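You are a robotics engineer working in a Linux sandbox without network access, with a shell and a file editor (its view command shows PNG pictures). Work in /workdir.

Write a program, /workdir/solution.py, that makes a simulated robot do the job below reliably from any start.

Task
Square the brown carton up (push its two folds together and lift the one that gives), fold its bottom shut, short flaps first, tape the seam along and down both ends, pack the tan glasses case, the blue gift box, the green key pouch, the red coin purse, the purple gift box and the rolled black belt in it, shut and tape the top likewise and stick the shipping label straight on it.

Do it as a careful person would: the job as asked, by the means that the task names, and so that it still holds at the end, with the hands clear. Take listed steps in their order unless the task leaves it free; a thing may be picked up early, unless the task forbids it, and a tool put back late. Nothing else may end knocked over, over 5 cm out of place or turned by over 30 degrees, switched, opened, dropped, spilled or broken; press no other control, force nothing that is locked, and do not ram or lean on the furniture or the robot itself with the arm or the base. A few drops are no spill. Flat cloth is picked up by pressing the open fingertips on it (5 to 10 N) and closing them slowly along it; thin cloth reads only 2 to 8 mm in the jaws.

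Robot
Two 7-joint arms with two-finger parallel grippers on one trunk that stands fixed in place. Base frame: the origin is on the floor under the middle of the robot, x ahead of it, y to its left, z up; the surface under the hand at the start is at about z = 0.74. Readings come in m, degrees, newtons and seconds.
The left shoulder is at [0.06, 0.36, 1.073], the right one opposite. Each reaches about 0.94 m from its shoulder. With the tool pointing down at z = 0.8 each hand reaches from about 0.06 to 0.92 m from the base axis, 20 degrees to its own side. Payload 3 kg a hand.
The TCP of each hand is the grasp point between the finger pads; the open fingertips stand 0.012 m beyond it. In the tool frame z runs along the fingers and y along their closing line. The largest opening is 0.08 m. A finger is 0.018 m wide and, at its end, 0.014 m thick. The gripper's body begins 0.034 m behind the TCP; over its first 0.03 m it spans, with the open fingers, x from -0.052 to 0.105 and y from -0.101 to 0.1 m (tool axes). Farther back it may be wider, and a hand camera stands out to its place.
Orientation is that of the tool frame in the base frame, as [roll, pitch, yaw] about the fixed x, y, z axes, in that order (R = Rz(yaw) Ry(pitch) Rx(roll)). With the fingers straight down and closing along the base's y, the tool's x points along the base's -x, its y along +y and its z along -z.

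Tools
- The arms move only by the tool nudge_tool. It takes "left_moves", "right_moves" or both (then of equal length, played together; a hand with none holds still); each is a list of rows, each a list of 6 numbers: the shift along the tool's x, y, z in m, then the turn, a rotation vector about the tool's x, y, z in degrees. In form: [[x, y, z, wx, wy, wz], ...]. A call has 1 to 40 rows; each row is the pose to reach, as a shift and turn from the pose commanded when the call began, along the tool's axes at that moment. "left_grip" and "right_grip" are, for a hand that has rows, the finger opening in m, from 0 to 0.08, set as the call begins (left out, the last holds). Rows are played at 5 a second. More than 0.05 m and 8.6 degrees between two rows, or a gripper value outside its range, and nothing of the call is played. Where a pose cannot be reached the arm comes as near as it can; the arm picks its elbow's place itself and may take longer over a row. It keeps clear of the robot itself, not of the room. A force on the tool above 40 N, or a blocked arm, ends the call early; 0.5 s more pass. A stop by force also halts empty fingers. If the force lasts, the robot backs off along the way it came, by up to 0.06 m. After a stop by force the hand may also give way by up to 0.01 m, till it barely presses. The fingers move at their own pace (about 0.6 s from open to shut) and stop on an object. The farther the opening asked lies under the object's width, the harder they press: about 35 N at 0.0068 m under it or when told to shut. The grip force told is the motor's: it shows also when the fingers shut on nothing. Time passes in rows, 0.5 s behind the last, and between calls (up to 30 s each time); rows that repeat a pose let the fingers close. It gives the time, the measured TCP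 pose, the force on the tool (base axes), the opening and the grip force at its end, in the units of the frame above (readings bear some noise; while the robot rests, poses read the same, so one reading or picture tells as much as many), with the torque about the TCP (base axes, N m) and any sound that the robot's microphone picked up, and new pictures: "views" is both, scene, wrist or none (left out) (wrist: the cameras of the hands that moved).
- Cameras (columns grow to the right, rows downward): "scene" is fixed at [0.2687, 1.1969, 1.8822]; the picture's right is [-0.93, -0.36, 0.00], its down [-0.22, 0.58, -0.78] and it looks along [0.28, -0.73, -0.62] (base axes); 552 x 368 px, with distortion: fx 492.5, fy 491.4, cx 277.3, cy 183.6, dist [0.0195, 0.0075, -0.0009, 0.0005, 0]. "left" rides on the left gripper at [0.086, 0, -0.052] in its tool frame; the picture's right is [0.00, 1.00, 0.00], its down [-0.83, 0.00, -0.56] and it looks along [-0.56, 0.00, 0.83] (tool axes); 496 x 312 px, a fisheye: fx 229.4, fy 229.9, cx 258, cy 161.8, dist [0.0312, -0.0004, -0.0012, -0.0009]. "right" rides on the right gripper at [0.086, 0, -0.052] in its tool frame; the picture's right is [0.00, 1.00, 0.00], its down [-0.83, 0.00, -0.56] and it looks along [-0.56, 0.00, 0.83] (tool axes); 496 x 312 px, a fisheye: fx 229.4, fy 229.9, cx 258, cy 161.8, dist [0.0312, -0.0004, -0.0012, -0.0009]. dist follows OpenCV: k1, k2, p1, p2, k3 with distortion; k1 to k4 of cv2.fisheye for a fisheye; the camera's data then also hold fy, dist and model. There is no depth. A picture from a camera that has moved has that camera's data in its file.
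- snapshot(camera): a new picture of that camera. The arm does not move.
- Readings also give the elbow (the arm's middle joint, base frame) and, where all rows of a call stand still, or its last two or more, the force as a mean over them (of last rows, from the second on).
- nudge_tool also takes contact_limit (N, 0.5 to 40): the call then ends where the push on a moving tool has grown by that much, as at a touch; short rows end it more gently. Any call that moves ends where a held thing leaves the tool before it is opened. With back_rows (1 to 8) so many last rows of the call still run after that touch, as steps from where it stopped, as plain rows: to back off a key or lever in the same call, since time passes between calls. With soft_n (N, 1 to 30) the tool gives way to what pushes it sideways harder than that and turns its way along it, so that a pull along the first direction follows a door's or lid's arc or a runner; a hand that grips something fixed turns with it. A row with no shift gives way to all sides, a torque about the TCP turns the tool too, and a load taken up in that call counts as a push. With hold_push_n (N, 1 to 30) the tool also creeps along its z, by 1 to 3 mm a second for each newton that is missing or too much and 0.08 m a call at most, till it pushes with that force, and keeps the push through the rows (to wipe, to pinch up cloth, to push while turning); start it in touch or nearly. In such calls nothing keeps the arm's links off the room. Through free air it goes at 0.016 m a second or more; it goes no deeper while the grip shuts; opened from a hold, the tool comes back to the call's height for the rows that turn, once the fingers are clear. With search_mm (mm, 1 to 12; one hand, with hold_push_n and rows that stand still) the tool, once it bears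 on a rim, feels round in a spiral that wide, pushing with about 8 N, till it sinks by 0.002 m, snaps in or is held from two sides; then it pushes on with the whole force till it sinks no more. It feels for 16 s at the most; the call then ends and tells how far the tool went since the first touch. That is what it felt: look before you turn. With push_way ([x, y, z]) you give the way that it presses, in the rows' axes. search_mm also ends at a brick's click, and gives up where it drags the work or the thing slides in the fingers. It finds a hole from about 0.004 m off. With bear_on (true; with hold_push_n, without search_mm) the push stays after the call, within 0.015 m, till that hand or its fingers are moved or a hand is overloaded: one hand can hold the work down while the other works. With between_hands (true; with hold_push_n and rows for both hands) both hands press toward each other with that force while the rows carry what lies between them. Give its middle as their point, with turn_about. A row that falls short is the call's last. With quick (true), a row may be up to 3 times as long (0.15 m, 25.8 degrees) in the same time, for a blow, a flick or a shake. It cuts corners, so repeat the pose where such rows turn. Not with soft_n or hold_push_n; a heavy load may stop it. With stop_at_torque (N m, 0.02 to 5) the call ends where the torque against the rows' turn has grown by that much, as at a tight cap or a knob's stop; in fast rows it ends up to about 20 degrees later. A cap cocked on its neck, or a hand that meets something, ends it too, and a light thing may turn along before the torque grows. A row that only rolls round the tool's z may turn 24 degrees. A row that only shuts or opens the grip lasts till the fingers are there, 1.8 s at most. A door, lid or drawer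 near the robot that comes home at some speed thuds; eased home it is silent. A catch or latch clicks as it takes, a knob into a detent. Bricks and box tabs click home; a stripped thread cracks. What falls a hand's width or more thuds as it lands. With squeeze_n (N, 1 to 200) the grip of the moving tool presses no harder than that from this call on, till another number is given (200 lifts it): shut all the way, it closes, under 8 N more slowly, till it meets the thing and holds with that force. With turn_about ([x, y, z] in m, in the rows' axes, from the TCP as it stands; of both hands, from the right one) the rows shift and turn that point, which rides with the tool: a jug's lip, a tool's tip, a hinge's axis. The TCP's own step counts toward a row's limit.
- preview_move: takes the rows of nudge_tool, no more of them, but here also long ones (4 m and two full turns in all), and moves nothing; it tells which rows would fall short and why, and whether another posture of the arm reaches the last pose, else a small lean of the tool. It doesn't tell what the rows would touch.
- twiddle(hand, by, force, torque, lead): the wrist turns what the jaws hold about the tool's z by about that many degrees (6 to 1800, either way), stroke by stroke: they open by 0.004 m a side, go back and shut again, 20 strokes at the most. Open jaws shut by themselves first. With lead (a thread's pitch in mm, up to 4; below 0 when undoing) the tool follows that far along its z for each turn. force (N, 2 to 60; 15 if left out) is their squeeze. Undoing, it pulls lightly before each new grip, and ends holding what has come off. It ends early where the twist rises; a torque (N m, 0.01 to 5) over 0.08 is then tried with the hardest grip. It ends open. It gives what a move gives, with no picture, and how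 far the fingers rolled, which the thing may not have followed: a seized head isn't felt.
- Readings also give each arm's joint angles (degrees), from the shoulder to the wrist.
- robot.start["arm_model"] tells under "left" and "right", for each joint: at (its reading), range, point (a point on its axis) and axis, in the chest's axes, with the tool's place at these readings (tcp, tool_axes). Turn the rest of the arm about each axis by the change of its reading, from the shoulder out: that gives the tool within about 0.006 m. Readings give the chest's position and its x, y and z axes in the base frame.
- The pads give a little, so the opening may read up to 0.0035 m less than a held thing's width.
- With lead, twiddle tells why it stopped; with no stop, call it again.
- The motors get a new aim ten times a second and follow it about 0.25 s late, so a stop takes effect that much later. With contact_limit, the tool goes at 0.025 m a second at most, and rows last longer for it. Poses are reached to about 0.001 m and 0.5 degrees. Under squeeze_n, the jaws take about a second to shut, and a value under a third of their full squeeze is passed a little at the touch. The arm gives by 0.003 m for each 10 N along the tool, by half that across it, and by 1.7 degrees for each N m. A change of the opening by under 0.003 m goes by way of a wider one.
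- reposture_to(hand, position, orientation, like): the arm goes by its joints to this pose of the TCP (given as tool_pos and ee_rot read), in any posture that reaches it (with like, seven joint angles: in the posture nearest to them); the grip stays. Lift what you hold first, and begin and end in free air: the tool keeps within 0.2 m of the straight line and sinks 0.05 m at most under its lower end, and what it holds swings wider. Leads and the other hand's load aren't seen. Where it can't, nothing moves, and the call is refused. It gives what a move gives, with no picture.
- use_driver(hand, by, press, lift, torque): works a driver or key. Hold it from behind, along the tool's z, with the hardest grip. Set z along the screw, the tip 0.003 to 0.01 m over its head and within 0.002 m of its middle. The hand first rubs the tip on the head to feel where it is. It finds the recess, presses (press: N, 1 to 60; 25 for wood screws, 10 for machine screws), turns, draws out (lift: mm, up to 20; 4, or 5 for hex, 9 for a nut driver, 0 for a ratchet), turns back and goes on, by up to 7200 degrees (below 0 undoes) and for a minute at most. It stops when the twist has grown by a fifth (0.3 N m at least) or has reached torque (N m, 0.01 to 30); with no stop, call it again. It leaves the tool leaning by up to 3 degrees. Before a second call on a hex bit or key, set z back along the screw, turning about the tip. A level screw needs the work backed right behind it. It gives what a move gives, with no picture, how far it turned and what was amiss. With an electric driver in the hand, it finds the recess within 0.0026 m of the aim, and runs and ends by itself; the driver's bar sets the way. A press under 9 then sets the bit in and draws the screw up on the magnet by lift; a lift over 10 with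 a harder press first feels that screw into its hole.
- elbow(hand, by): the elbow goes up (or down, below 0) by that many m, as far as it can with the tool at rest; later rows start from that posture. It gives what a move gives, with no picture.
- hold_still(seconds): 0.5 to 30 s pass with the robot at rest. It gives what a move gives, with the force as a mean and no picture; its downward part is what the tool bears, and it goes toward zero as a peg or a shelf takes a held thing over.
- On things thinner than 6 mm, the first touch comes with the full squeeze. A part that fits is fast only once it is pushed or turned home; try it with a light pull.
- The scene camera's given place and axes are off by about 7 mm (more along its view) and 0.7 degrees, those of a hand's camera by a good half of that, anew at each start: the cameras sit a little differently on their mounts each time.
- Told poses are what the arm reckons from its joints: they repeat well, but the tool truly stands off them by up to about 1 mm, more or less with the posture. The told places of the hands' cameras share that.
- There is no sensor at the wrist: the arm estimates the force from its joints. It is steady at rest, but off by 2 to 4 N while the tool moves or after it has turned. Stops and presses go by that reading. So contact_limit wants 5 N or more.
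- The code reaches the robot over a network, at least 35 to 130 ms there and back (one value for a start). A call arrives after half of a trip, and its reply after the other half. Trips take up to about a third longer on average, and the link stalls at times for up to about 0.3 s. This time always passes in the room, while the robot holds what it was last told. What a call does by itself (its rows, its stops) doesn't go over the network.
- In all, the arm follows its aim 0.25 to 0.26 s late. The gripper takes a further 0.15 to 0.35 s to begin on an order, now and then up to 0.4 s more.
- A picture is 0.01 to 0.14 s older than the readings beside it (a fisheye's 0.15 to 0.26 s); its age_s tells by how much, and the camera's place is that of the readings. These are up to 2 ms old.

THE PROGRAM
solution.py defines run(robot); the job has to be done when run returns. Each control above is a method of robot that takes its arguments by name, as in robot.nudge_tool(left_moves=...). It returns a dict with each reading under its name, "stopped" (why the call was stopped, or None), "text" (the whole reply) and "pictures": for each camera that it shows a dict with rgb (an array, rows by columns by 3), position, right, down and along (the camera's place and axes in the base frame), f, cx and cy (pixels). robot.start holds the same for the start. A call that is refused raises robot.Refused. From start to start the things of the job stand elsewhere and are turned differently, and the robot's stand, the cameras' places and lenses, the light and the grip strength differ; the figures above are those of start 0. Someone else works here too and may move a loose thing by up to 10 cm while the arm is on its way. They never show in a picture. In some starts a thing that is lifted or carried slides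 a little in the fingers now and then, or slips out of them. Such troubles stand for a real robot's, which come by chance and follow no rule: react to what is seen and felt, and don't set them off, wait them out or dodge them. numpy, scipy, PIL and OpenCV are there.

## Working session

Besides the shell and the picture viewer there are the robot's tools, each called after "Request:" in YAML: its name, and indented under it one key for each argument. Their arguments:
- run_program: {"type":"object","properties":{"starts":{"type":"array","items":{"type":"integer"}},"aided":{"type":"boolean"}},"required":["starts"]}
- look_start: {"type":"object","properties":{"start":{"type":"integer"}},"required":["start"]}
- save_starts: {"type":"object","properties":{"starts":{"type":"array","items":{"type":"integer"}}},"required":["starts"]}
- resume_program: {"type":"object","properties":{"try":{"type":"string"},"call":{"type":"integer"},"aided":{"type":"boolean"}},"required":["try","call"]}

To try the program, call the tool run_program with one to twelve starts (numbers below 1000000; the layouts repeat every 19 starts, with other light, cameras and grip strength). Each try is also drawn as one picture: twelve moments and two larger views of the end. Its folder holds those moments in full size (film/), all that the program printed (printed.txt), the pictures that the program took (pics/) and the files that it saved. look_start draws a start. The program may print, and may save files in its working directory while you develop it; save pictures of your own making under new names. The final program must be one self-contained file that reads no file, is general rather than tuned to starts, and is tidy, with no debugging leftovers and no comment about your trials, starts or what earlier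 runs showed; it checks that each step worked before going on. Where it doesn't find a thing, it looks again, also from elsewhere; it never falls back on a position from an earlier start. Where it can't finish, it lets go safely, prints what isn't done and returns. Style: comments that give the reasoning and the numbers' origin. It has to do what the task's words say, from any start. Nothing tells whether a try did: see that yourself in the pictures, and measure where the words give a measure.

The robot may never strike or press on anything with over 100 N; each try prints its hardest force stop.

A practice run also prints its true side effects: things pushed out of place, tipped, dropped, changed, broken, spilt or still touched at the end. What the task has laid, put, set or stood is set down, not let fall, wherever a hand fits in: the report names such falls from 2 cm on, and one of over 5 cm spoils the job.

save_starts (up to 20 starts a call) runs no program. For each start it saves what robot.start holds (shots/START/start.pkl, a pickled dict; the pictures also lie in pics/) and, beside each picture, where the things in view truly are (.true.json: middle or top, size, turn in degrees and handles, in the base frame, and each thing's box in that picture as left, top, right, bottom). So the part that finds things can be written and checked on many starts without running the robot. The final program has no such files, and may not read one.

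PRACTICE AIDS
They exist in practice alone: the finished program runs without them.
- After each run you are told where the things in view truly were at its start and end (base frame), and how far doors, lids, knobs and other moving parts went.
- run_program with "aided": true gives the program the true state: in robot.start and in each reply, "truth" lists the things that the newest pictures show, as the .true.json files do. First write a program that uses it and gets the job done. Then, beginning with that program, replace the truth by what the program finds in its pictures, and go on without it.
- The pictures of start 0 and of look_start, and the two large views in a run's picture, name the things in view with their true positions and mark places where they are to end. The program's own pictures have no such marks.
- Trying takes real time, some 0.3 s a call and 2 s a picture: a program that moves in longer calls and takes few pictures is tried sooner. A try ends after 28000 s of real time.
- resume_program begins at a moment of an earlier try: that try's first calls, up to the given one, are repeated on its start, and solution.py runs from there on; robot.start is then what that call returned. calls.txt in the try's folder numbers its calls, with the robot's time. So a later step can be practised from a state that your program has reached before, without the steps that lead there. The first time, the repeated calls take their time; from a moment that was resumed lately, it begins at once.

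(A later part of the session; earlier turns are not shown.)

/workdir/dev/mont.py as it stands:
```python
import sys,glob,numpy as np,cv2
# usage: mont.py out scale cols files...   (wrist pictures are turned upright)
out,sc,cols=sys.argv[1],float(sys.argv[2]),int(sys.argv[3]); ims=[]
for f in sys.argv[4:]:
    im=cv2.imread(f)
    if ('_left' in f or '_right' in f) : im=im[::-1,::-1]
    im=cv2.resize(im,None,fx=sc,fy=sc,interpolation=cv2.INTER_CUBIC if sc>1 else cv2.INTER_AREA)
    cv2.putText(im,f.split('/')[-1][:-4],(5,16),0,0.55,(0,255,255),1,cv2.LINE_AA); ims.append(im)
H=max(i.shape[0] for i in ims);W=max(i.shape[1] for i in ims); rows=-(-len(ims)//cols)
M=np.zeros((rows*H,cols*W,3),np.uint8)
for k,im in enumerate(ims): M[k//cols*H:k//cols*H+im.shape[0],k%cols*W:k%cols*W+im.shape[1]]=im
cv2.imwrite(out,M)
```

```bash
cd /workdir; cat src/d_arms.py src/g_bench.py
```

```text
# ---------------------------------------------------------------------------- the arms

# The arm as robot.start["arm_model"] gives it, with all joints at zero. The elbow's lower limit
# is raised to 30 degrees, since the arm is fully stretched at 27.
JOINT_LIMITS = np.array([[-164, 164], [-99, 99], [-164, 164], [30, 174],
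                         [-164, 164], [-33, 179], [-209, 119]], float)
SPARE = np.array([3, 3, 3, 3, 5, 6, 8])     # plans keep this far from the limits
LINKS = np.array([[0, 0, 0], [0, 0, 0], [0, 0, 0], [0.0825, 0, 0.316],
                  [-0.0825, 0, 0.384], [0, 0, 0], [-0.088, 0, 0]])
WRIST_TO_TCP = 0.207
ARM_RADIUS = 0.058
SHOULDER = {hand: np.array([0.06, 0.36 * SIDE[hand], 1.073]) for hand in HANDS}
# Each hand rests ahead of its shoulder, above the tallest the carton ever stands (0.272 m).
PARK = {hand: pose((0.56, 0.38 * SIDE[hand], 1.08), DOWN) for hand in HANDS}
PARK_JOINTS = np.array([0, -8, 0, 127, 0, 62, 0], float)


def forward(hand, joints):
    """The tool's pose, and the place and axis of each joint."""
    place, rotation, places, axes = SHOULDER[hand], np.eye(3), [], []
    for index, angle in enumerate(np.radians(joints)):
        place = place + rotation @ LINKS[index]
        axis = Y if index % 2 else -SIDE[hand] * Z
        places.append(place)
        axes.append(rotation @ axis)
        rotation = rotation @ cv2.Rodrigues(axis * angle)[0]
    return pose(place + WRIST_TO_TCP * rotation[:, 2], rotation), np.array(places), np.array(axes)


def follow(hand, joints, path):
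    """The joints along a path, by least joint motion as the robot does it; None if out of reach."""
    postures = []
    for goal in subdivide([forward(hand, joints)[0]] + list(path), 0.04, 8):
        for _ in range(15):
            tool, places, axes = forward(hand, joints)
            miss = np.r_[goal[:3, 3] - tool[:3, 3], 0.3 * turn_vector(goal[:3, :3] @ tool[:3, :3].T)]
            if abs(miss).max() < 3e-4:
                break
            jacobian = np.vstack([np.cross(axes, tool[:3, 3] - places).T, 0.3 * axes.T])
            change = jacobian.T @ np.linalg.solve(jacobian @ jacobian.T + 1e-4 * np.eye(6), miss)
            joints = np.clip(joints + np.degrees(change), JOINT_LIMITS[:, 0] + SPARE, JOINT_LIMITS[:, 1] - SPARE)
        else:
            return None
        postures.append(joints)
    return postures


def subdivide(path, step, turn):
    """The poses after the first one, with more put in so that none is farther than step and turn."""
    poses = []
    for a, b in zip(path, path[1:]):
        count = steps_needed(a, b, step, turn)
        poses += [between(a, b, (i + 1) / count) for i in range(count)]
    return poses


def lean_and_twist(hand, tool, wrist_turn):
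    """A tool's rotation as a twist about the vertical from DOWN, followed by a lean.

    Of the twists that differ by full turns, it is the one that suits this turn of the wrist's joints.
    """
    axis = np.cross(-Z, tool[:3, 2])
    lean = axis / (np.linalg.norm(axis) + 1e-12) * np.arccos(np.clip(-tool[2, 2], -1, 1))
    upright = cv2.Rodrigues(-lean)[0] @ tool[:3, :3] @ DOWN
    ahead = tool[:3, 3] - SHOULDER[hand]
    expected = np.degrees(np.arctan2(ahead[1], ahead[0])) + SIDE[hand] * wrist_turn
    return lean, expected + wrap(np.degrees(np.arctan2(upright[1, 0], upright[0, 0])) - expected)


def swing(hand, joints, start, goal, count=8):
    """A straight way to the goal on which the wrist turns round the side that its range allows."""
    lean0, twist0 = lean_and_twist(hand, start, joints[6] + 0.8 * joints[4])
    lean1, twist1 = lean_and_twist(hand, goal, JOINT_LIMITS[6].mean())
    return [pose(start[:3, 3] * (1 - s) + goal[:3, 3] * s,
                 cv2.Rodrigues(lean0 * (1 - s) + lean1 * s)[0] @ rot(Z, twist0 * (1 - s) + twist1 * s) @ DOWN)
            for s in np.linspace(0, 1, count + 1)[1:]]


def from_park(hand, path):
    """The joints along a path that is begun from the resting pose; None if out of reach."""
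    arrival = follow(hand, PARK_JOINTS, swing(hand, PARK_JOINTS, PARK[hand], path[0]))
    return arrival and follow(hand, arrival[-1], path)


def hand_points(opening):
    """Points on the gripper's surface in the tool frame, measured in pictures of the other hand."""
    half = opening / 2
    fingers = [(x, side * y, z) for side in (1, -1) for x in (-FINGER_HALF_WIDTH, 0, FINGER_HALF_WIDTH)
               for y, z in ((half, TIP), (half + FINGER_THICKNESS, TIP), (half, -0.004),
                            (half + FINGER_THICKNESS, -0.004), (half + 0.025, -0.020))]
    body = product((-0.02, 0.02), np.linspace(-0.1, 0.1, 13), (-0.034, -0.1))
    housing = product((-0.053,), (-0.025, 0, 0.025), (-0.045, -0.08))
    camera = [(x, y, z) for y in (-0.016, 0.016) for x, z in ((0.06, -0.05), (0.105, -0.047), (0.115, -0.064))]
    wrist = [(x, y, -0.13) for x, y in disc(0, 0, 0.044)[::2]]
    return np.array([*fingers, *body, *housing, *camera, *wrist])


def arm_points(hand, joints):
    """Middles of balls of ARM_RADIUS that fill the wrist and the near half of the forearm.

    The forearm holds the wrist from one side, and so bulges toward the robot's middle.
    """
    _, places, axes = forward(hand, joints)
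    return np.array([places[6]] + [places[5] + share * (places[3] - places[5]) - SIDE[hand] * bulge * axes[5]
                                   for share, bulge in ((0, 0), (0, 0.075), (0.2, 0.055), (0.4, 0.045), (0.55, 0))])


class Slipped(Trouble):
    """What a hand held has left its fingers."""


class OutOfReach(Trouble):
    """An arm did not get to a pose."""


class Arms:
    """Moves the hands to poses in the base frame, and keeps the newest readings."""

    def __init__(self, robot):
        self.robot, self.reply = robot, robot.start
        self.aim = {hand: self.tool(hand) for hand in HANDS}
        self.sounds = ""        # what was heard since this was last emptied
        self.trail = []         # the rows since the hands were last in free air, with the fingers' openings

    def tool(self, hand):
        turn = Rotation.from_euler("xyz", self.reply[f"{hand}_ee_rot"], degrees=True)
        return pose(self.reply[f"{hand}_tool_pos"], turn.as_matrix())

    def joints(self, hand):
        return np.array(self.reply[f"{hand}_joint angles"], float)

    def force(self, hand):
        return np.array(self.reply.get(f"{hand}_mean force", self.reply[f"{hand}_wrist_force"]), float)

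    def opening(self, hand):
        return self.reply[f"{hand}_grip_width"]

    def move(self, paths, step=0.04, turn=7, grip=None, rest=0, **options):
        """Take each hand through its poses, the hands in step; rest is a count of still rows at the end.

        Gives True if a contact_limit ended the move. Any other stop raises Trouble.
        """
        paths = {hand: [self.aim[hand]] + (path if isinstance(path, list) else [path])
                 for hand, path in paths.items()}
        rows = []
        for index in range(max(map(len, paths.values())) - 1):
            legs = {hand: (path + [path[-1]] * (index + 1))[index:index + 2] for hand, path in paths.items()}
            count = max(steps_needed(a, b, step, turn) for a, b in legs.values())
            rows += [{hand: between(a, b, (i + 1) / count) for hand, (a, b) in legs.items()} for i in range(count)]
        rows += rows[-1:] * rest
        if grip is not None:
            options.update({f"{hand}_grip": float(grip) for hand in paths})
        return any(self.play(rows[first:first + 40], options) for first in range(0, len(rows), 40))

    def land(self, goals):
        """Straight to poses that bear on something; the last 8 mm go slowly, as a quick touch peaks above 40 N."""
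        paths = {}
        for hand, goal in goals.items():
            length = max(apart(self.aim[hand], goal)[0], 0.008)
            paths[hand] = [between(goal, self.aim[hand], left / length) for left in sweep(0.008, 0, 0.002)]
        self.move(paths, step=0.015)

    def play(self, rows, options):
        """One call of nudge_tool, whose rows count from the pose that was last commanded."""
        moves = {}
        for hand in rows[0]:
            steps = [inverse(self.aim[hand]) @ row[hand] for row in rows]
            moves[f"{hand}_moves"] = [np.r_[s[:3, 3], np.degrees(turn_vector(s[:3, :3]))].tolist() for s in steps]
        before = {hand: self.aim[hand] for hand in rows[0]}
        openings = {f"{hand}_grip": min(self.opening(hand), 0.08) for hand in before if f"{hand}_grip" in options}
        self.reply = self.robot.nudge_tool(**moves, **options)
        self.sounds += str(self.reply.get("heard") or "")
        stopped, short = self.reply["stopped"], "out of reach" in self.reply["text"]
        for hand in rows[0]:
            self.aim[hand] = self.tool(hand) if stopped or short else rows[-1][hand]
        came_to = np.argmin([sum(offset(row[hand], self.aim[hand]) for hand in row) for row in rows])
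        self.trail.append(([before] + rows[:came_to], openings))
        if stopped and "left the tool" in stopped:
            raise Slipped("the load slipped out of the fingers")
        if short:
            raise OutOfReach("a hand could not reach its pose")
        if stopped and "changed by as much" not in stopped:
            raise Trouble(f"a move was stopped: {stopped}")
        return bool(stopped)

    def retrace(self):
        """Go back the way the hands came, which is known to be free."""
        for rows, openings in self.trail[::-1]:
            with suppress(Trouble):
                self.move({hand: [row[hand] for row in rows[::-1]] for hand in rows[0]}, **openings)
        self.trail = []

    def grip(self, hand, opening, squeeze=200):
        """Set the fingers and wait for them; gives the opening that they come to."""
        self.move({hand: self.aim[hand]}, grip=opening, squeeze_n=squeeze)
        return self.opening(hand)

    def wait(self, seconds):
        for part in np.diff(sweep(0, seconds, 30)):
            self.reply = self.robot.hold_still(seconds=float(part))

    def settle(self, hand):
        """In free air a hand is where it is aimed; this clears what a stop under load left unsure."""
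        self.aim[hand], self.trail = self.tool(hand), []

    def straighten(self, hand):
        """Bring an arm by its joints to the resting posture, which all plans begin with."""
        if abs(self.joints(hand) - PARK_JOINTS).max() > 12:
            self.reply = self.robot.reposture_to(hand=hand, position=PARK[hand][:3, 3].tolist(),
                                                 orientation=[180, 0, 180], like=PARK_JOINTS.tolist())
            self.settle(hand)


# ---------------------------------------------------------------------------- looking and travelling

def viewpoint(x, y, yaw, z=1.08):
    return pose((x, y, z), rot(Z, yaw) @ rot(Y, -8) @ DOWN)


# Pairs of poses for the left and the right hand. The first three cover the table, and with their
# different turns they calibrate the cameras; the others serve if something is not found.
SURVEY = [(viewpoint(0.55, 0.50, 0), viewpoint(0.55, -0.06, 0)),
          (viewpoint(0.55, 0.14, 0), viewpoint(0.55, -0.42, 0)),
          (viewpoint(0.72, 0.33, -100), viewpoint(0.72, -0.24, 100)),
          (viewpoint(0.68, 0.30, 60, 1.12), viewpoint(0.68, -0.20, -60, 1.12)),
          (viewpoint(0.72, 0.58, -45, 1.12), viewpoint(0.72, -0.48, 45, 1.12))]
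SHAPES = {GUN: GUN_SHAPE, LABEL: LABEL_SHAPE, **{name: item.shape for name, item in ITEMS.items()}}
# The share of its outline that must meet an edge: a thing in plain view has 0.8 to 1, a wrong match about 0.4.
FOUND, CLEAR = 0.55, 0.75
MOVED_AT_MOST = 0.13        # someone else may move a thing by 0.1 m


class Load(NamedTuple):
    """What a hand carries: where it was gripped, the opening that frees it, its corners in the tool frame."""
    name: str
    hand: str
    taken_at: np.ndarray
    opening: float
    corners: np.ndarray


class Bench:
    """Knows where the things on the table are, and takes the hands past them."""

    def __init__(self, robot):
        self.arms = Arms(robot)
        self.mounts = {hand: np.zeros(6) for hand in HANDS}
        self.places = {}
        self.carton_shape, self.carton_solid = FLAT_SHAPE, FLAT_SOLID
        self.bare, self.leaflet = None, []
        self.load = None

    def shape(self, name):
        return self.carton_shape if name == CARTON else SHAPES[name]

    def obstacles(self, *absent):
        carton = [(self.carton_solid, self.places[CARTON])] if CARTON in self.places else []
        return self.leaflet + things(self.places, [name for name in SOLIDS if name not in absent]) + carton

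    def route(self, hand, goal, load):
        """Up, across and down, as low as the things allow, so that a load has not far to fall."""
        start, points = self.arms.aim[hand], np.vstack([hand_points(0.08), *load])
        for height in np.arange(0.82, 1.3, 0.03):
            ends = [shift(z=max(0, height - tool[2, 3])) @ tool for tool in (start, goal)]
            way = [ends[0]] + swing(hand, self.arms.joints(hand), *ends)
            passed = swept(subdivide(way, 0.02, 10), points)
            if passed[:, 2].min() > TABLE + 0.015 and clearance(passed, self.obstacles()) > 0.018:
                break
        return way + [goal]

    def travel(self, goals, load=(), step=0.048, turn=8.4, **options):
        """Through free air to these poses; load holds points of what is carried, in the tool frame."""
        def go():       # two still rows at the end, since pictures are up to 0.26 s old
            routes = {hand: self.route(hand, goal, load) for hand, goal in goals.items()}
            self.arms.move(routes, step, turn, rest=2, **options)

        try:
            go()
        except OutOfReach:      # an arm is wound up from its last work
            for hand in goals:
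                self.arms.straighten(hand)
            go()
        for hand in goals:
            self.arms.settle(hand)

    def park(self, *hands):
        away = {hand: PARK[hand] for hand in hands if offset(self.arms.aim[hand], PARK[hand], 0.01) > 0.03}
        if away:
            self.travel(away, grip=0.08)
        for hand in hands:
            self.arms.straighten(hand)

    def look(self, *hands):
        return [View(self.arms.robot.snapshot(camera=hand)["pictures"][hand], hand,
                     self.arms.tool(hand), self.arms.opening(hand), self.mounts, self.load) for hand in hands]

    def find(self, name, views, near=None, raised=0.0):
        """(support, pose) of the best match for a thing, anywhere or near a pose; support 0 if there is none.

        An item that lies on other things, raised above the table by about so much, may be tilted too.
        """
        if name in ITEMS:
            yaws = [0] if ITEMS[name].round else np.arange(-90, 90, 15)
        elif near is not None:
            yaws = yaw_of(near) + np.arange(-36, 37, 6)
        else:
            yaws = np.arange(-180, 180, 8) if name == GUN else np.arange(-90, 90, 5)
        if near is None:
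            allowed = self.bare if raised else True
        else:
            allowed = np.hypot(MAP_X[:, None] - near[0, 3], MAP_Y - near[1, 3]) < MOVED_AT_MOST
        shape, reaches = self.shape(name), (16, 8, 4, 2) if name == CARTON or raised else (8, 4, 2)
        best, tried = (0, None), []
        for score, coarse in search(views, shape, yaws, allowed, name in ITEMS and not raised, raised):
            if score > 0.25 and best[0] < CLEAR and all(offset(coarse, other, 0.001) > 0.025 for other in tried):
                tried.append(coarse)
                (place,), (support,) = fit(views, [(shape, coarse)], reaches, tilting=raised > 0)
                if support > best[0] and place[2, 2] > cos(50):     # tilted farther, it is in another attitude
                    best = support, place
        return best

    def overview(self):
        """Ever more views of the whole table."""
        views = []
        for count, poses in enumerate(SURVEY, 1):
            self.travel(dict(zip(HANDS, poses)), grip=0.08)
            views += self.look(*HANDS)
            if count >= 3:
                yield views

    def survey(self, names):
        """Look over the whole table for these things, from more places until all are seen clearly."""
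        for views in self.overview():
            found = {name: self.find(name, views, None if name in ITEMS else self.places.get(name)) for name in names}
            if not self.places:     # the first look, before which the cameras' mounts are not known
                seen = {name: (self.shape(name), place) for name, (support, place) in found.items() if support}
                if seen:
                    fit(views, seen.values(), (12, 5, 2), calibrate=True)
                found = {name: self.find(name, views) for name in names}
            if all(support > CLEAR for support, _ in found.values()):
                break
        missing = [name for name in names if found[name][0] < FOUND]
        if missing:
            raise Trouble("not seen on the table: " + ", ".join(missing))
        self.places.update({name: place for name, (_, place) in found.items()})
        return views

    def map_table(self, views):
        """An item may be put where the table is seen, or only hidden by one of the known things."""
        covered = np.zeros((len(MAP_X), len(MAP_Y)), np.uint8)
        for solid, place in self.obstacles():
            cv2.fillConvexPoly(covered, cv2.convexHull(np.column_stack(cells(apply(place, solid.rim))[::-1])), 1)
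        beside, behind = (cv2.dilate(covered, np.ones((size, size))) > 0 for size in (5, 21))
        seen = patches((colour_map(views, ["table"])[0] > 0.5) | beside)
        table = seen == seen[cells(self.places[CARTON][:3, 3])]     # the floor has nearly the same colour
        rows, columns = np.flatnonzero(table.sum(1) > 150), np.flatnonzero(table.sum(0) > 40)
        top = np.zeros_like(table)
        top[rows[0] + 3:, columns[0] + 5:columns[-1] - 5] = True    # 12 to 20 mm off the edges
        self.bare = top & ((seen > 0) | behind)
        self.bare[rows[0]:] |= beside[rows[0]:]

    def find_leaflet(self, views):
        """Of all that lies along the back of the table only the leaflet is tall. It is the one wide white thing."""
        white = patches((colour_map(views, ["white", "grey"])[0] > 0.5) & ~self.bare & (MAP_X > 0.88)[:, None])
        for rows, columns in (np.nonzero(white == patch) for patch in set(white[-1]) - {0}):
            if np.ptp(MAP_Y[columns]) > 0.33:
                self.leaflet = [tent_card(np.column_stack([MAP_X[rows], MAP_Y[columns], np.full(len(rows), TABLE)]))]

    def locate(self, name, views):
        """Update a thing's place from close views. Gives how far it was off, or None if it is not seen."""
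        known, shape = self.places[name], self.shape(name)
        (place,), (support,) = fit(views, [(shape, known)], (12, 5, 2))
        if support < CLEAR:
            support, place = max((support, place), self.find(name, views, known), key=lambda option: option[0])
        if support < FOUND:
            return None
        if name in ITEMS and ITEMS[name].round:
            place[:3, :3] = known[:3, :3]
        self.places[name] = place
        return offset(place, known, 0.001)

    def visit(self, name, viewpoints, **options):
        """Look at a thing from poses that are given in its frame, until they see it where it is thought to be."""
        for _ in range(4):
            self.travel({hand: self.places[name] @ tool for hand, tool in viewpoints.items()}, **options)
            off = self.locate(name, self.look(*viewpoints))
            if off is None:
                self.survey([name])
            elif off < 0.04:
                return
        raise Trouble(f"the {name} is not seen clearly")

    def over_carton(self):
        """Both hands look down on the carton from its two sides, so that all its outline is in view."""
        height = max(0.30, (self.carton_solid.centres + self.carton_solid.halves)[:, 2].max() + 0.14)
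        square = inverse(self.places[CARTON]) @ level(*self.places[CARTON][:2, 3], 0)
        return {hand: square @ pose((-0.03, 0.19 * SIDE[hand], height), rot(Z, -80 * SIDE[hand]) @ DOWN)
                for hand in HANDS}

    def watch_carton(self):
        self.visit(CARTON, self.over_carton(), grip=0.08)
```

```bash
cd /workdir; cat src/f_plan.py; cat src/e_motions.py | head -160
```

```text
# ---------------------------------------------------------------------------- planning

class Solid:
    """The room that a thing takes, as blocks (x0, x1, y0, y1, z0, z1, radius of the upright edges)."""

    def __init__(self, *blocks):
        blocks = np.array(blocks, float)
        self.centres = (blocks[:, 0:6:2] + blocks[:, 1:6:2]) / 2
        self.halves = (blocks[:, 1:6:2] - blocks[:, 0:6:2]) / 2
        self.radii = blocks[:, 6]
        rims = []
        for centre, half, radius in zip(self.centres, self.halves, self.radii):
            ring = rounded(*2 * half[:2], radius + 1e-6)
            for a, b in zip(ring, np.roll(ring, 1, 0)):
                count = int(np.linalg.norm(b - a) / 0.012 + 0.9)
                rims += [centre + np.r_[a + (b - a) * i / count, 0] for i in range(count)]
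        self.rim = np.array(rims)

    def distance(self, place, points):
        beyond = abs(apply(inverse(place), points)[:, None] - self.centres) - self.halves
        flat = beyond[..., :2] + self.radii[:, None]
        flat = np.linalg.norm(np.maximum(flat, 0), axis=2) + np.minimum(flat.max(2), 0) - self.radii
        both = np.stack([flat, beyond[..., 2]], 2)
        return (np.linalg.norm(np.maximum(both, 0), axis=2) + np.minimum(both.max(2), 0)).min()


def centred(half_x, half_y, z0, z1, radius=0.0):
    return -half_x, half_x, -half_y, half_y, z0, z1, radius


SOLIDS = {
    GUN: Solid((-0.122, 0.008, -0.011, 0.011, 0, 0.045, 0), (0.016, 0.126, -0.029, 0.081, 0, 0.058, 0.055),
               (0.098, 0.188, -0.047, 0.01, 0, 0.056, 0.012), (-0.022, 0.038, 0.03, 0.047, 0, 0.008, 0)),
    LABEL: Solid((-0.034, 0.086, -0.06, 0.06, 0, FEEDER_HEIGHT, 0), (-0.06, 0, -0.04, 0.04, 0.04, 0.078, 0)),
    **{name: Solid(centred(item.length / 2, item.width / 2, 0, item.height, item.width / 2 * item.round))
       for name, item in ITEMS.items()}}
FLAT_SOLID = Solid(centred(FLAP_END, FOLD, 0, 0.014))
SQUARING_ROOM = Solid(centred(FLAP_END, FOLD, 0, 0.05), centred(0.04, FOLD + 0.03, 0, 0.05))
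ELBOW_ROOM = Solid(centred(0.07, 0.07, 0, 0.05, 0.07))      # round an item that a hand is to get at
TURNING_RADIUS = np.hypot(END, FLANK)
TURNING_ROOM = Solid(centred(TURNING_RADIUS, TURNING_RADIUS, 0, 0.05, TURNING_RADIUS))
# What the gun and the hanging label add to the hand that carries them, as points in its frame.
GUN_LOAD = [apply(inverse(GUN_GRIP), SOLIDS[GUN].rim * [1, 1, k]) for k in (0, 2)]
LABEL_LOAD = prism(rectangle(-LABEL_WIDTH / 2, LABEL_WIDTH / 2, -0.02, 0), 0, LABEL_LENGTH)

# The height of the walls' middle: on the open top flaps, and on the shut bottom.
ON_FLAPS, ON_BOTTOM = FLAP_END, LONG_CREASE + 0.001
FLOOR = 2 * BOARD
SPREAD = -33                # flaps that were bent out by 70 degrees rest here


def standing(middle, short=None, long=None):
    """The shape and the solid of the standing carton, for these angles of its upper flaps."""
    top = middle + LONG_CREASE
    blocks = [centred(END, FLANK, 0, top + (BOARD if long is None else FLAP))]
    if SPREAD in np.ravel(long):
        blocks.append(centred(LENGTH / 2, FLANK + 0.05, top + 0.03, top + 0.075))
    if short == SPREAD:
        blocks.append(centred(END + 0.05, WIDTH / 2, top + 0.03, top + 0.075))
    return box_shape(middle, short, long), Solid(*blocks)


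def lying(angle):
    """The same for the opened carton on its side."""
    return tube_shape(angle), Solid(centred(FLAP_END, END + 0.015 + WIDTH * cos(angle) / 2, 0, 2 * FLANK * sin(angle)))


def tent_card(points):
    """(solid, pose) of a card that leans back by about 20 degrees and covers these points of the map."""
    place = max((level(*points[:, :2].mean(0), yaw) for yaw in range(-24, 25, 2)),
                key=lambda frame: apply(inverse(frame), points)[:, 0].min())
    x, y, _ = apply(inverse(place), points).T
    tiers = [(x.min() + z / 3, x.min() + 0.15, y.min(), y.max(), z, z + 0.06, 0) for z in sweep(0, 0.24, 0.06)]
    return Solid(*tiers), place


def clearance(points, obstacles):
    """The least distance of the points from the (solid, pose) pairs."""
    return min([solid.distance(place, points) for solid, place in obstacles], default=1.0)


def gap(solid, place, obstacles):
    """The least distance of a solid from the obstacles; below 0 where one is in the other."""
    return min([min(other.distance(there, apply(place, solid.rim)), solid.distance(place, apply(there, other.rim)))
                for other, there in obstacles], default=1.0)


def swept(poses, points):
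    return np.vstack([apply(tool, points) for tool in poses])


def things(places, names):
    return [(SOLIDS[name], places[name]) for name in names if name in places]


def station_at(y):
    """Where the carton is taped. Only near this line can the right arm both reach the far wall with
    the gun upright and fold up enough for the near one; it follows from the arm's joint ranges."""
    left = max(y, 0)
    return level(0.645 - 0.15 * left, y, -12 + 35 * left)


def across(station):
    """The carton bottom up with its seam along y, so that each hand has a short flap."""
    return level(0.645, station[1, 3], -90)


def packing_place(station):
    """The same for the top; on the left it is brought near enough for the right hand to reach into it."""
    y = min(station[1, 3], 0.1)
    return level(0.645 - 0.45 * max(y, 0), y, -90)


def plan_station(places):
    """The station nearest the middle with room to turn the carton over and to reach gun and label."""
    fixed, carton, options = things(places, (GUN, LABEL)), standing(ON_FLAPS)[1], []
    fetching = swept([places[GUN] @ GUN_GRIP,
                      places[LABEL] @ shift(-0.02, 0, FEEDER_HEIGHT) @ pinching_tab(0)[0]], hand_points(0.06))
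    for y in np.arange(-0.08, 0.165, 0.01):
        station = station_at(y)
        clamps = [station @ shift(z=ON_BOTTOM) @ clamping(hand, FLANK + room, 0.01, 0, 30)
                  for hand in HANDS for room in (0, 0.02)]
        room = min(gap(TURNING_ROOM, station, fixed), clearance(swept(clamps, hand_points(0.07)), fixed),
                   carton.distance(station, fetching),
                   *(gap(carton, between(place(station), station, share), fixed)
                     for place in (across, packing_place) for share in (0, 0.3, 0.6)))
        crowd = sum(gap(TURNING_ROOM, station, [item]) < 0.015 for item in things(places, ITEMS))
        options.append((abs(y) + 0.05 * crowd + 20 * max(0, 0.02 - room), y))
    return station_at(min(options)[1])


def plan_drag(places):
    """A way for the flat carton to a place near the table's edge with room for the fingers at both folds.

    The gun and the feeder must not be touched; items cost extra, as they have to be moved first.
    """
    start, fixed, loose = places[CARTON], things(places, (GUN, LABEL)), things(places, ITEMS)
    hands = np.vstack([swept([pushing_left_fold(2, -0.01)], hand_points(0.04)),
                       swept([lifting_right_fold(2, -0.01)], hand_points(0.08)),
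                       swept([shift(z=FLANK) @ clamping(hand, END + 0.025, 0.05, -55) for hand in HANDS],
                             hand_points(0.035))])
    goals = []
    for y, yaw in product(start[1, 3] + np.arange(-0.08, 0.085, 0.01), range(-15, 16, 5)):
        goal = level(0.615, y, yaw)
        room = min(gap(SQUARING_ROOM, goal, fixed), clearance(apply(goal, hands), fixed))
        crowd = sum(gap(SQUARING_ROOM, goal, [item]) < 0.01 for item in loose)
        goals.append((0.3 * abs(y - start[1, 3]) + 0.002 * abs(yaw) + 0.05 * crowd + 20 * max(0, 0.015 - room), goal))
    goal = min(goals, key=lambda option: option[0])[1]
    ways = []
    for dx, dy, share in product((0, 0.03), np.arange(-0.03, 0.035, 0.01), (0, 0.5, 1)):
        via = pose(between(start, goal, 0.5)[:3, 3] + [dx, dy, 0], between(start, goal, share)[:3, :3])
        way = subdivide([start, via, goal], 0.015, 4)
        squeeze = max(0.006 - gap(FLAT_SOLID, place, fixed) for place in way)
        crowd = sum(gap(*item, [(FLAT_SOLID, place) for place in way]) < 0.003 for item in loose)
        ways.append((dx + abs(dy) + 0.02 * abs(share - 0.5) + 0.05 * crowd + 30 * max(0, squeeze), way))
    return min(ways, key=lambda option: option[0])[1]


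APPROACH = shift(z=-0.07)       # from here the hand camera looks straight at what is to be gripped
UP = shift(z=0.07)
JAW_ROOM = 0.018                # the fingers open this much wider than the thing


def can_work(hand, tool, opening, obstacles):
    """Whether the hand can come to this pose, with 6 mm to spare all round."""
    flange = tool[:3, 3] - WRIST_TO_TCP * tool[:3, 2] - SHOULDER[hand]
    along = flange @ tool[:3, 2]
    if np.hypot(along, np.sqrt(flange @ flange - along ** 2) - 0.088) > 0.713:     # upper arm and forearm
        return False
    in_and_out = [tool @ APPROACH, tool @ shift(z=-0.03), tool, shift(z=0.03) @ tool, UP @ tool]
    points = swept(in_and_out, hand_points(opening))
    if points[:, 2].min() < TABLE + 0.002 or clearance(points, obstacles) < 0.006:
        return False
    postures = from_park(hand, [tool @ APPROACH, tool])
    return bool(postures) and clearance(arm_points(hand, postures[-1]), obstacles) > ARM_RADIUS


def hands_for(place):
    """The hands that may reach a place, the nearer first."""
    return sorted((hand for hand in HANDS if SIDE[hand] * place[1, 3] > -0.2),
                  key=lambda hand: -SIDE[hand] * place[1, 3])


def turns_for(place, spacing):
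    """The ways the hand can be turned on a thing, those with the camera toward the robot first."""
    return sorted(range(0, 360, spacing), key=lambda turn: -(place @ level(0, 0, turn, 0))[0, 0])


class Hold(NamedTuple):
    """A hand on an item: the tool in the item's frame, the fingers' opening before they take hold,
    and the width that they then shut on (0 where they only press on its top)."""
    hand: str
    tool: np.ndarray
    opening: float
    width: float = 0.0

    def works(self, place, obstacles):
        return can_work(self.hand, place @ self.tool, self.opening, obstacles)


def packing_hold(name, place, obstacles):
    """A grasp with which the item can go straight into the carton, or None."""
    item = ITEMS[name]
    if clearance(swept([shift(z=z) @ place for z in (0.05, 0.13)], SOLIDS[name].rim), obstacles) < 0.003:
        return None     # an end of it lies under the label's tab or under a spread flap
    holds = (Hold(hand, grasping(item, turn), item.width + JAW_ROOM, item.width)
             for hand, turn in product(hands_for(place), turns_for(place, 15 if item.round else 180)))
    return next((hold for hold in holds if hold.works(place, obstacles)), None)


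def carrying_holds(name, place):
    """Grasps that only have to move the item, the most upright first."""
    item = ITEMS[name]
    spacing = 30 if item.round else 90 if item.length < 0.072 else 180
    for lean, hand, turn in product((0, 10, -10, 20, -20, 30, 38), hands_for(place), turns_for(place, spacing)):
        width = item.length if turn % 180 else item.width
        yield Hold(hand, grasping(item, turn, lean, 0), min(0.08, width + JAW_ROOM), width)


def sliding_holds(name, place):
    """Fingertips on the item's top: on its middle, or nearer if that is out of reach.

    The hand always leans, for under flat fingertips an item may wedge; leaning, it also reaches farther.
    """
    tips = prism(rectangle(-FINGER_HALF_WIDTH, FINGER_HALF_WIDTH, -0.016, 0.016), TIP, TIP)[0]
    top = apply(place, ITEMS[name].height * Z)
    for nearer, lean, hand in product(np.arange(0, 0.045, 0.006), (15, 25, 33, 40, 46, 52), hands_for(place)):
        way = (SHOULDER[hand] - top) * (1, 1, 0)
        spot = top + nearer * way / np.linalg.norm(way)
        if SOLIDS[name].distance(place, [spot - 0.01 * Z]) > -0.005:
            continue
        for toward, turn in product(range(0, 360, 20), turns_for(np.eye(4), 15)):
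            rotation = rot(Z, toward) @ rot(Y, lean) @ rot(Z, turn) @ DOWN
            heights = tips @ rotation[2]
            lowest = tips[heights < heights.min() + 0.001].mean(0)
            yield Hold(hand, inverse(place) @ at(spot, rotation, lowest), 0.004)


def plan_shift(name, place, obstacles, reserved, bare, rather_carried):
    """(hold, goal) that brings an item to where it can be packed from, or at least picked up; or None.

    The first of the reserved rooms is that of the open carton. Sliding is tried before carrying,
    as the fingers then need no room beside the item, unless it is among those rather carried.
    """
    solid = SOLIDS[name]

    def on_table(spot):
        return bare[cells(apply(spot, solid.rim))].all()

    def ready(spot, margin):
        spot = flattened(spot)
        rim = apply(spot, solid.rim)
        return (on_table(spot) and clearance(rim, obstacles) > margin and clearance(rim, reserved) > 0.02
                and all(packing_hold(name, shift(*error) @ spot, obstacles + reserved[:1])
                        for error in ((0.008, 0.006), (0.008, -0.006))))

    least = min(gap(solid, place, obstacles) - 0.001, 0.008)
    slides = []
    for heading in range(0, 360, 15):
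        for distance in np.arange(0.01, 0.2, 0.01):
            spot = shift(distance * cos(heading), distance * sin(heading)) @ place
            if not on_table(spot) or gap(solid, spot, obstacles) < least:
                break
            slides.append(spot)
    spots = [level(x, y, yaw) for x, y, yaw in
             product(np.arange(0.58, 0.85, 0.02), place[1, 3] + np.arange(-0.4, 0.41, 0.02), range(0, 360, 30))]
    for options in (slides, spots):
        options.sort(key=lambda spot: offset(spot, place, 0.0005))
    presses, grasps = (list(islice((hold for hold in holds(name, place) if hold.works(place, obstacles)), 4))
                       for holds in (sliding_holds, carrying_holds))

    def graspable(spot):
        return any(hold.works(spot, obstacles) and hold.works(shift(0.01) @ spot, obstacles)
                   for hold in carrying_holds(name, spot))

    for holds, goals, good in (([] if name in rather_carried else presses, slides, lambda spot: ready(spot, 0.03)),
                               (grasps, spots, lambda spot: ready(spot, 0.035)),
                               (presses, slides, lambda spot: ready(spot, 0.008)),
                               ([] if grasps else presses, slides, graspable)):
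        for goal in filter(good, goals if holds else []):
            for hold in holds:
                passed = [goal] if hold.width else subdivide([place, goal], 0.025, 90)[::-1]
                if all(hold.works(spot, obstacles) for spot in passed):
                    return hold, goal
    return None


def plan_toppling(name, place, obstacles):
    """(hold, goal) that draws the top of an upright item sideways, toward more room, until it tips over; or None."""
    def room(way):
        landing = apply(place, [(0, way * ITEMS[name].height, 0.01)])
        return min(clearance(landing, obstacles), landing[0, 0] - 0.55, 0.04) - 0.01 * landing[0, 0]

    goal = place @ shift(y=max((1, -1), key=room) * (ITEMS[name].width + 0.01))
    return next(((hold, goal) for hold in sliding_holds(name, place)
                 if hold.works(place, obstacles) and hold.works(goal, obstacles)), None)


def plan_next_shift(name, places, around, reserved, bare, rather_carried):
    """(item, hold, goal) of the next move toward freeing this item: its own, or else a neighbour's.

    around(*names) gives all obstacles but those named.
    """
    plan = plan_shift(name, places[name], around(name), reserved, bare, rather_carried)
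    if plan:
        return name, *plan
    neighbours = [other for other in ITEMS if other in places and other != name]
    for other in sorted(neighbours, key=lambda other: apart(places[other], places[name])[0])[:2]:
        wish = plan_shift(name, places[name], around(name, other), reserved, bare, rather_carried)
        if wish:
            lane = [(ELBOW_ROOM, between(places[name], wish[1], share)) for share in (0, 0.5, 1)]
            plan = plan_shift(other, places[other], around(other), reserved + lane, bare, rather_carried)
            if plan:
                return other, *plan
    return None


# ---------------------------------------------------------------------------- the hands' poses
# Each function gives tool poses in the frame of the thing that is worked on.

def pressing_flat(hand, depth):
    """Open fingertips on the flat carton's walls, whose top slopes from 14 to 8 mm toward the left."""
    height = 0.014 if hand == "right" else 0.011
    return at((0, SIDE[hand] * 0.11, height - depth), rot(Z, -90 * SIDE[hand]) @ DOWN)


def pushing_left_fold(angle, preload):
    """The fingers' sides against the low fold, while the short walls stand at this angle.

    They begin flush with the card's edges: a push on an outer corner would lock the carton shut.
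    """
    rotation = rot(X, np.interp(angle, [10, 40], [-3.5, -10])) @ rot(Z, -90) @ DOWN
    fold = FOLD - WIDTH * (1 - cos(angle)) / 2
    heel, tip, *housing = np.array([[FINGER_HALF_WIDTH, 0, TIP], [-FINGER_HALF_WIDTH, 0, TIP],
                                    [-0.052, 0, -0.05], [-0.052, 0, -0.1]]) @ rotation.T
    height = 0.001 - heel[2]
    # As the wall gets steep it meets the gripper's housing, which then does the pushing.
    y = max([fold - tip[1]] + [fold - (height + p[2] - BOARD) * cos(angle) / sin(angle) - p[1] for p in housing])
    return pose((0, y - preload, height), rotation)


def lifting_right_fold(angle, preload):
    """The outer fingertip on the short wall's edge, close to the high fold's crease.

    As the fold opens, its two edges form a notch that keeps the fingertip. The hand leans so that
    the inner finger clears the top wall, and rests on it in the end.
    """
    foot = pose((0, WIDTH * (1 + cos(angle)) / 2 - FOLD, BOARD), rot(X, -angle))
    return at(apply(foot, (0, preload - WIDTH, -0.0015)),
              rot(X, np.interp(angle, [60, 88], [8, 3])) @ DOWN, (0, -0.04, TIP))


def bending_walls(angle, depth):
    """Past square: the inner fingertip presses on the top wall and carries it along. The hand leans for reach."""
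    rotation = rot(X, np.interp(angle, [90, 110], [2, -2])) @ rot(Y, np.interp(angle, [90, 131], [0, -18])) @ DOWN
    spot = (-FINGER_HALF_WIDTH, 0.08 - LENGTH / 2 - WIDTH * cos(angle), 2 * BOARD + WIDTH * sin(angle) - depth)
    return at(spot, rotation, (FINGER_HALF_WIDTH, 0.04, TIP))


def clamping(hand, reach, up, roll, lean=0):
    """Fingertips against a wall that is reach from the carton's middle, the hand pointing inward.

    With roll 0 the fingers close along x; lean raises the wrist, about the fingertips' upper edge.
    """
    side, edge = SIDE[hand], FINGER_HALF_WIDTH * np.sign(lean)
    inward = np.column_stack([Z, -side * X, -side * Y])
    return pose((0, 0, up), rot(Y, roll)) @ at((0, side * reach, edge), inward @ rot(Y, -lean), (edge, 0, TIP))


def clamping_low(hand, room):
    """At a long wall, with the wrists raised so that the arms clear the table."""
    return clamping(hand, FLANK + room, 0.01, 0, 30)


def on_flap(hinge, angle, radius, proud):
    """(outward, up) of a place on a flap that is folded inward by angle, proud of its mid-plane."""
    return hinge - radius * sin(angle) + proud * cos(angle), radius * cos(angle) + proud * sin(angle)


def folding_short(hand, angle):
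    """The inner finger folds a short flap. The frame is at the creases' height, the seam along y.

    The gripper with its camera is as deep as the carton is wide; 27 mm ahead of the middle it
    passes between the long flaps. Up to 90 degrees the fingertip's outer edge bears, then its inner.
    """
    side = SIDE[hand]
    out, up = on_flap(END - BOARD / 2, angle, 0.055, 0.003)
    if angle < 0:
        out, up = END + 0.001 - FLAP * sin(angle), 0.055
    out += np.interp(angle, [90, 110], [FINGER_THICKNESS, 0])
    return at((0.027, side * out, up), DOWN, (0, -side * 0.04, TIP))


def folding_long(hand, angle):
    """Both fingertips fold a long flap. The frame is at the creases' height, the seam along x."""
    side = SIDE[hand]
    out, up = on_flap(FLANK - BOARD / 2, angle, 0.055, 0.003)
    if angle < 0:
        out, up = FLANK + 0.001 - FLAP * sin(angle), 0.055
    edge = FINGER_HALF_WIDTH * np.sign(angle - 62)
    return at((0, side * out, up), rot(X, -25 * side) @ rot(Z, -90 * side) @ DOWN, (edge, 0, TIP))


def spreading_long(hand, angle):
    """From inside, the fingers' sides draw a long flap outward by this angle."""
    side = SIDE[hand]
    out, up = on_flap(FLANK - BOARD / 2, -angle, 0.065, -BOARD / 2)
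    return at((0, side * out, up), rot(X, -10 * side) @ rot(Z, -90 * side) @ DOWN, (FINGER_HALF_WIDTH, 0, TIP))


def spreading_short(hand, angle):
    """Astride a short flap, the inner finger draws it outward by this angle."""
    side = SIDE[hand]
    out, up = on_flap(END - BOARD / 2, -angle, 0.065, -BOARD / 2)
    return at((0, side * out, up), DOWN, (0, -side * 0.03, TIP))


# The left hand holds the shut long flaps: first astride the seam, then from the side, off the tape.
HOLD_ASTRIDE = at((-0.06, 0, 0), rot(Y, -15) @ DOWN)
HOLD_ASIDE = at((0.03, 0.065, -0.003), rot(X, -35) @ rot(Z, -90) @ DOWN, (FINGER_HALF_WIDTH, 0, TIP))
ROLLER = np.array([-0.170, -0.034, 0])      # the roller's axle in the frame of the hand that holds the gun
ROLLER_RADIUS = 0.0125
ON_WALL = END + ROLLER_RADIUS               # the axle's distance from the middle as the roller meets an end wall


def taping(x, z, lean):
    """The gun's roller over the seam. With lean 0 the handle is upright; below 0 it leans to the robot."""
    return at((x, 0, z), rot(Z, 90) @ rot(X, lean) @ np.column_stack([Z, -Y, X]), ROLLER)


# Leaning by 15 degrees, and 8 mm ahead of the middle, the gripper just fits down into the carton.
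PACK_LEAN, PACK_AHEAD = 15, 0.008


def grasping(item, turn, lean=PACK_LEAN, ahead=PACK_AHEAD):
    """The fingers shut across the item, ahead of its middle; with a lean above 0 the camera's side is raised."""
    return level(0, 0, turn, 0) @ pose((ahead, 0, item.grip_height), rot(Y, lean) @ DOWN)


def inside(y, height, tilt=0):
    """The hand in the carton. The frame is on its floor, the seam along y."""
    return pose((PACK_AHEAD, y, height), rot(X, tilt) @ rot(Y, PACK_LEAN) @ DOWN)


# The label bends like three stiff thirds; the first stands out over the feeder's edge. Any flatter
# than this pitch, the wrist runs out of range and the gripper's body meets the carton's top.
TAB, TAB_PITCH, TAB_HELD = LABEL_LENGTH / 3, 55, 0.018


def pinching_tab(bend=TAB_PITCH):
    """(tool, opening) with the tab's end on the lower pad, while the tab is bent up by this angle.

    The frame is at the middle of the flat label. The tab is flush with the pads when they meet.
    """
    opening = 2 * TAB * sin(TAB_PITCH - bend)
    end = (-TAB / 2 - TAB * cos(bend), 0, TAB * sin(bend))
    return at(end, rot(Y, TAB_PITCH - 90) @ rot(Z, -90) @ DOWN, (0, -opening / 2, TIP - TAB_HELD)), opening


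def laying_label(angle, room):
    """The held label's far end stays in place, room above the frame, while the rest sinks from this angle."""
    return shift(2 * TAB * (1 - cos(angle)), 0, 2 * TAB * sin(angle) + room) @ pinching_tab()[0]


def holding_label(height):
    """The right fingertips over the label's far third; the hand leans away from the left one."""
    return at((TAB, 0, height), rot(Z, 135) @ rot(Y, -25) @ DOWN, (FINGER_HALF_WIDTH, 0, TIP))
```

```bash
cd /workdir; cat dev/pics.py dev/t7.py dev/off.py; wc -l runs/072_start304/calls.txt; sed -n 100,240p runs/072_start304/calls.txt | cut -c1-130
```

```text
#!/usr/bin/env python3
# pics.py run call... -> picture files of these snapshot calls
import sys,glob,re
def pics(run):
    R=glob.glob('/workdir/runs/'+run+'*')[-1]
    calls=[int(re.match(r'\s*(\d+)',l)[1]) for l in open(R+'/calls.txt') if 'snapshot' in l]
    fs=[f for f in sorted(glob.glob(R+'/pics/*.png'),key=lambda f:int(f.split('/')[-1].split('_')[0])) if not f.split('/')[-1].startswith('000')]
    return dict(zip(calls,fs[-len(calls):]))
if __name__=='__main__':
    P=pics(sys.argv[1]); print(*([P[int(c)] for c in sys.argv[2:]] if sys.argv[2:] else P))
exec(open('/workdir/dev/off.py').read())
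from pics import pics
import pickle
class A: pass
for R in sorted(glob.glob('runs/06[0-6]*')):
    L=open(R+'/log.txt').read().split('\n'); P=pics(R[5:]); o=[]
    s=sorted(glob.glob(R+'/sur_*.pkl'))
    if not s: continue
    d=pickle.load(open(s[0],'rb')); p,h,tool,op=[v for v in d['views'] if v[1]=='right'][0]
    C=inverse(tool)@pose(p['position'],np.column_stack([p[a] for a in('right','down','along')]))
    def hd(f):
        p=loadpic(f); told=pose(p['position'],np.column_stack([p[a] for a in('right','down','along')])); tool=told@inverse(C)
        j=A(); j.arms=A(); j.arms.tool=lambda h:tool; j.look=lambda h:[View(p,'right',tool,.022,d['mounts'])]
        if '198' in R: print(np.round(tool[:3,3]*1000,1))
        return Job.handle_distance(j)
    for i,l in enumerate(L):
        if l.startswith('droop'):
            n=int(re.match(r' c(\d+)',[x for x in L[:i] if x.startswith(' c') and 'snap' not in x][-1])[1])
            b=n+1; a=max(k for k in P if k<n)
            o.append('%.1f'%np.degrees((hd(P[a])-hd(P[b]))/.082)+'(%.0f|%.1f)'%(1000*hd(P[a]),float(l.split()[1])))
    print(R,np.round(C[:3,3]*1000),np.round(C[:3,2],2),*o)
# offline helpers: loads src modules
import sys,glob,re,json,time; sys.path.insert(0,'/workdir/dev')
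for f in sorted(glob.glob('/workdir/src/[a-y]_*.py')): exec(compile(open(f).read(),f,'exec'))
from lay import things as things_
def loadpic(f):
    p=json.load(open(f[:-4]+'.json')); p={k:(np.array(v) if isinstance(v,list) else v) for k,v in p.items()}
    p['rgb']=cv2.imread(f)[...,::-1].copy(); return p
_C=pose([0.086,0,-0.052],np.array([[0,1,0],[-.8268,0,-.5625],[-.5625,0,.8268]]).T)
def loadview(f,mounts,opening=0.08):
    p=loadpic(f); told=pose(p['position'],np.column_stack([p[a] for a in('right','down','along')]))
    return View(p,'left' if 'left' in f else 'right',told@inverse(_C),opening,mounts)
def truth(s):
    d=things_(s%19); o={}
    extra={8:([0.798,-0.173],5),16:([0.777,-0.269],7)}
    if s%19 in extra: d['red tape gun']=dict(centre=extra[s%19][0],yaw=extra[s%19][1])
    L=lambda n,a=0: level(*d[n]['centre'][:2],d[n]['yaw']+a)
    for n in ATTITUDES: o[n]=L(n)
    o[GUN]=L('red tape gun')@shift(-.034,-.017); o[LABEL]=L('shipping label',90); o[CARTON]=L('brown carton',90)@shift(0,-.085)
    return o
def yaw_(T): return np.degrees(np.arctan2(T[1,0],T[0,0]))
def draw(view,items,sc=2):
    im=cv2.resize(np.uint8(view.picture['rgb'][...,::-1]*(0.5+0.5*view.open[...,None])),None,fx=sc,fy=sc,interpolation=cv2.INTER_CUBIC)
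    for sh,pl in items:
        for q in view.outline(sh,pl)[1]: cv2.circle(im,tuple(np.int32((q+.5)*sc)),1,(0,0,255),-1)
        for q in view.edges(sh,pl,2)[1]: cv2.circle(im,tuple(np.int32((q+.5)*sc)),1,(0,255,255),-1)
    return im[::-1,::-1]
def tile(ims,cols):
    ims=list(ims)
    while len(ims)%cols: ims.append(ims[0]*0)
    return np.vstack([np.hstack(ims[i:i+cols]) for i in range(0,len(ims),cols)])
_COL=dict(table=(140,140,60),wall=(60,160,60),card=(90,140,190),beige=(170,200,220),tan=(30,110,220),tape=(0,200,255),red=(0,0,255),blue=(255,80,0),green=(0,255,0),purple=(200,0,160),dark=(30,30,30),grey=(150,150,150),white=(255,255,255))
def classes(view,sc=1):
    return cv2.resize(np.uint8([_COL[n] for n in COLOUR_NAMES])[view.colour],None,fx=sc,fy=sc,interpolation=cv2.INTER_NEAREST)[::-1,::-1]
def state(f):
    import pickle; return pickle.load(open(f,'rb'))[2]
def loadloc(f):
    import pickle; d=pickle.load(open(f,'rb'))
    d['views']=[View(dict(p,rgb=cv2.imdecode(p['rgb'],1)),h,t,o,d['mounts']) for p,h,t,o in d['views']]; return d
def rect_(view,frame,us,vs,f):
    U,V=np.meshgrid(us,vs); P=np.stack(np.broadcast_arrays(*f(U,V)),-1); return sample(np.uint8(view.picture['rgb'][...,::-1]),view.project(apply(frame,P)))
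319 runs/072_start304/calls.txt
100 198.7 s nudge_tool
101 198.8 s snapshot
102 212.3 s nudge_tool
103 215.4 s nudge_tool
104 215.5 s snapshot
105 217.0 s nudge_tool
106 219.3 s nudge_tool
107 221.1 s nudge_tool
108 222.5 s nudge_tool
109 225.6 s nudge_tool
110 226.6 s nudge_tool
111 228.1 s nudge_tool
112 229.3 s nudge_tool
113 230.7 s nudge_tool
114 231.8 s nudge_tool
115 231.9 s snapshot
116 236.8 s nudge_tool
117 236.9 s snapshot
118 237.2 s snapshot
119 241.9 s nudge_tool
120 243.2 s nudge_tool
121 244.6 s nudge_tool
122 245.9 s nudge_tool
123 248.5 s nudge_tool
124 251.6 s nudge_tool
125 257.0 s nudge_tool
126 258.1 s nudge_tool
127 258.9 s nudge_tool
128 260.2 s nudge_tool
129 261.4 s nudge_tool
130 263.6 s nudge_tool
131 267.3 s nudge_tool
132 295.4 s hold_still
133 323.6 s hold_still
134 327.2 s nudge_tool
135 328.9 s nudge_tool
136 333.9 s nudge_tool
137 334.1 s snapshot
138 334.3 s snapshot
139 337.5 s nudge_tool
140 337.7 s snapshot
141 337.9 s snapshot
142 345.4 s nudge_tool
143 347.2 s nudge_tool
144 351.9 s nudge_tool
145 353.0 s nudge_tool
146 354.4 s nudge_tool
147 363.1 s nudge_tool
148 363.2 s snapshot
149 363.5 s snapshot
150 368.4 s nudge_tool
151 372.6 s nudge_tool
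152 376.3 s nudge_tool
153 397.0 s hold_still
154 400.0 s nudge_tool
155 405.1 s nudge_tool
156 405.2 s snapshot
157 405.4 s snapshot
158 410.2 s nudge_tool
159 411.5 s reposture_to
160 414.9 s nudge_tool
161 416.1 s nudge_tool
162 420.6 s nudge_tool
163 424.8 s nudge_tool
164 426.4 s nudge_tool
165 427.4 s nudge_tool
166 432.5 s nudge_tool
167 432.7 s snapshot
168 432.9 s snapshot
169 436.1 s nudge_tool
170 438.3 s nudge_tool
171 443.4 s nudge_tool
172 454.0 s hold_still
173 456.1 s nudge_tool
174 459.4 s nudge_tool
175 459.5 s snapshot
176 459.8 s snapshot
177 464.6 s nudge_tool
178 465.8 s reposture_to
179 470.5 s nudge_tool
180 473.3 s nudge_tool
181 476.4 s nudge_tool
182 476.5 s snapshot
183 478.2 s nudge_tool
184 480.5 s nudge_tool
185 481.7 s nudge_tool
186 483.1 s nudge_tool
187 484.4 s nudge_tool
188 484.5 s snapshot
189 486.9 s nudge_tool
190 495.0 s nudge_tool
191 495.1 s snapshot
192 499.9 s nudge_tool
193 506.1 s nudge_tool
194 508.6 s nudge_tool
195 509.7 s nudge_tool
196 510.9 s nudge_tool
197 512.0 s nudge_tool
198 515.5 s nudge_tool
199 520.2 s nudge_tool
200 520.3 s snapshot
201 520.5 s snapshot
202 524.3 s nudge_tool
203 524.4 s snapshot
204 524.6 s snapshot
205 529.9 s nudge_tool
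206 533.0 s nudge_tool
207 535.8 s nudge_tool
208 538.9 s nudge_tool
209 539.0 s snapshot
210 540.7 s nudge_tool
211 542.9 s nudge_tool
212 544.2 s nudge_tool
213 545.6 s nudge_tool
214 546.9 s nudge_tool
215 547.0 s snapshot
216 549.4 s nudge_tool
217 557.5 s nudge_tool
218 557.6 s snapshot
219 562.4 s nudge_tool
220 568.7 s nudge_tool
221 571.2 s nudge_tool
222 572.3 s nudge_tool
223 573.5 s nudge_tool
224 574.6 s nudge_tool
225 578.1 s nudge_tool
226 582.7 s nudge_tool
227 582.9 s snapshot
228 583.1 s snapshot
229 586.8 s nudge_tool
230 586.9 s snapshot
231 587.2 s snapshot
232 592.5 s nudge_tool
233 595.6 s nudge_tool
234 598.5 s nudge_tool
235 601.5 s nudge_tool
236 601.6 s snapshot
237 603.2 s nudge_tool
238 605.5 s nudge_tool
239 606.7 s nudge_tool
240 608.2 s nudge_tool
```

```bash
cd /workdir; grep snapshot runs/072_start304/calls.txt | tail -32 | awk '{printf "%s ", $1}'; echo; python3 dev/mont.py v/a.png 0.8 4 $(python3 dev/pics.py 072_start304 188 191 215 218 242 245 269 272 296 299 2>/dev/null); python3 dev/pics.py 072_start304 188 191
```

```text
176 182 188 191 200 201 203 204 209 215 218 227 228 230 231 236 242 245 255 256 258 259 264 270 273 283 284 286 287 292 298 301 
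/workdir/runs/072_start304/pics/225_right.png /workdir/runs/072_start304/pics/228_right.pngTraceback (most recent call last):
  File "/workdir/dev/mont.py", line 9, in <module>
    H=max(i.shape[0] for i in ims);W=max(i.shape[1] for i in ims); rows=-(-len(ims)//cols)
ValueError: max() iterable argument is empty
```

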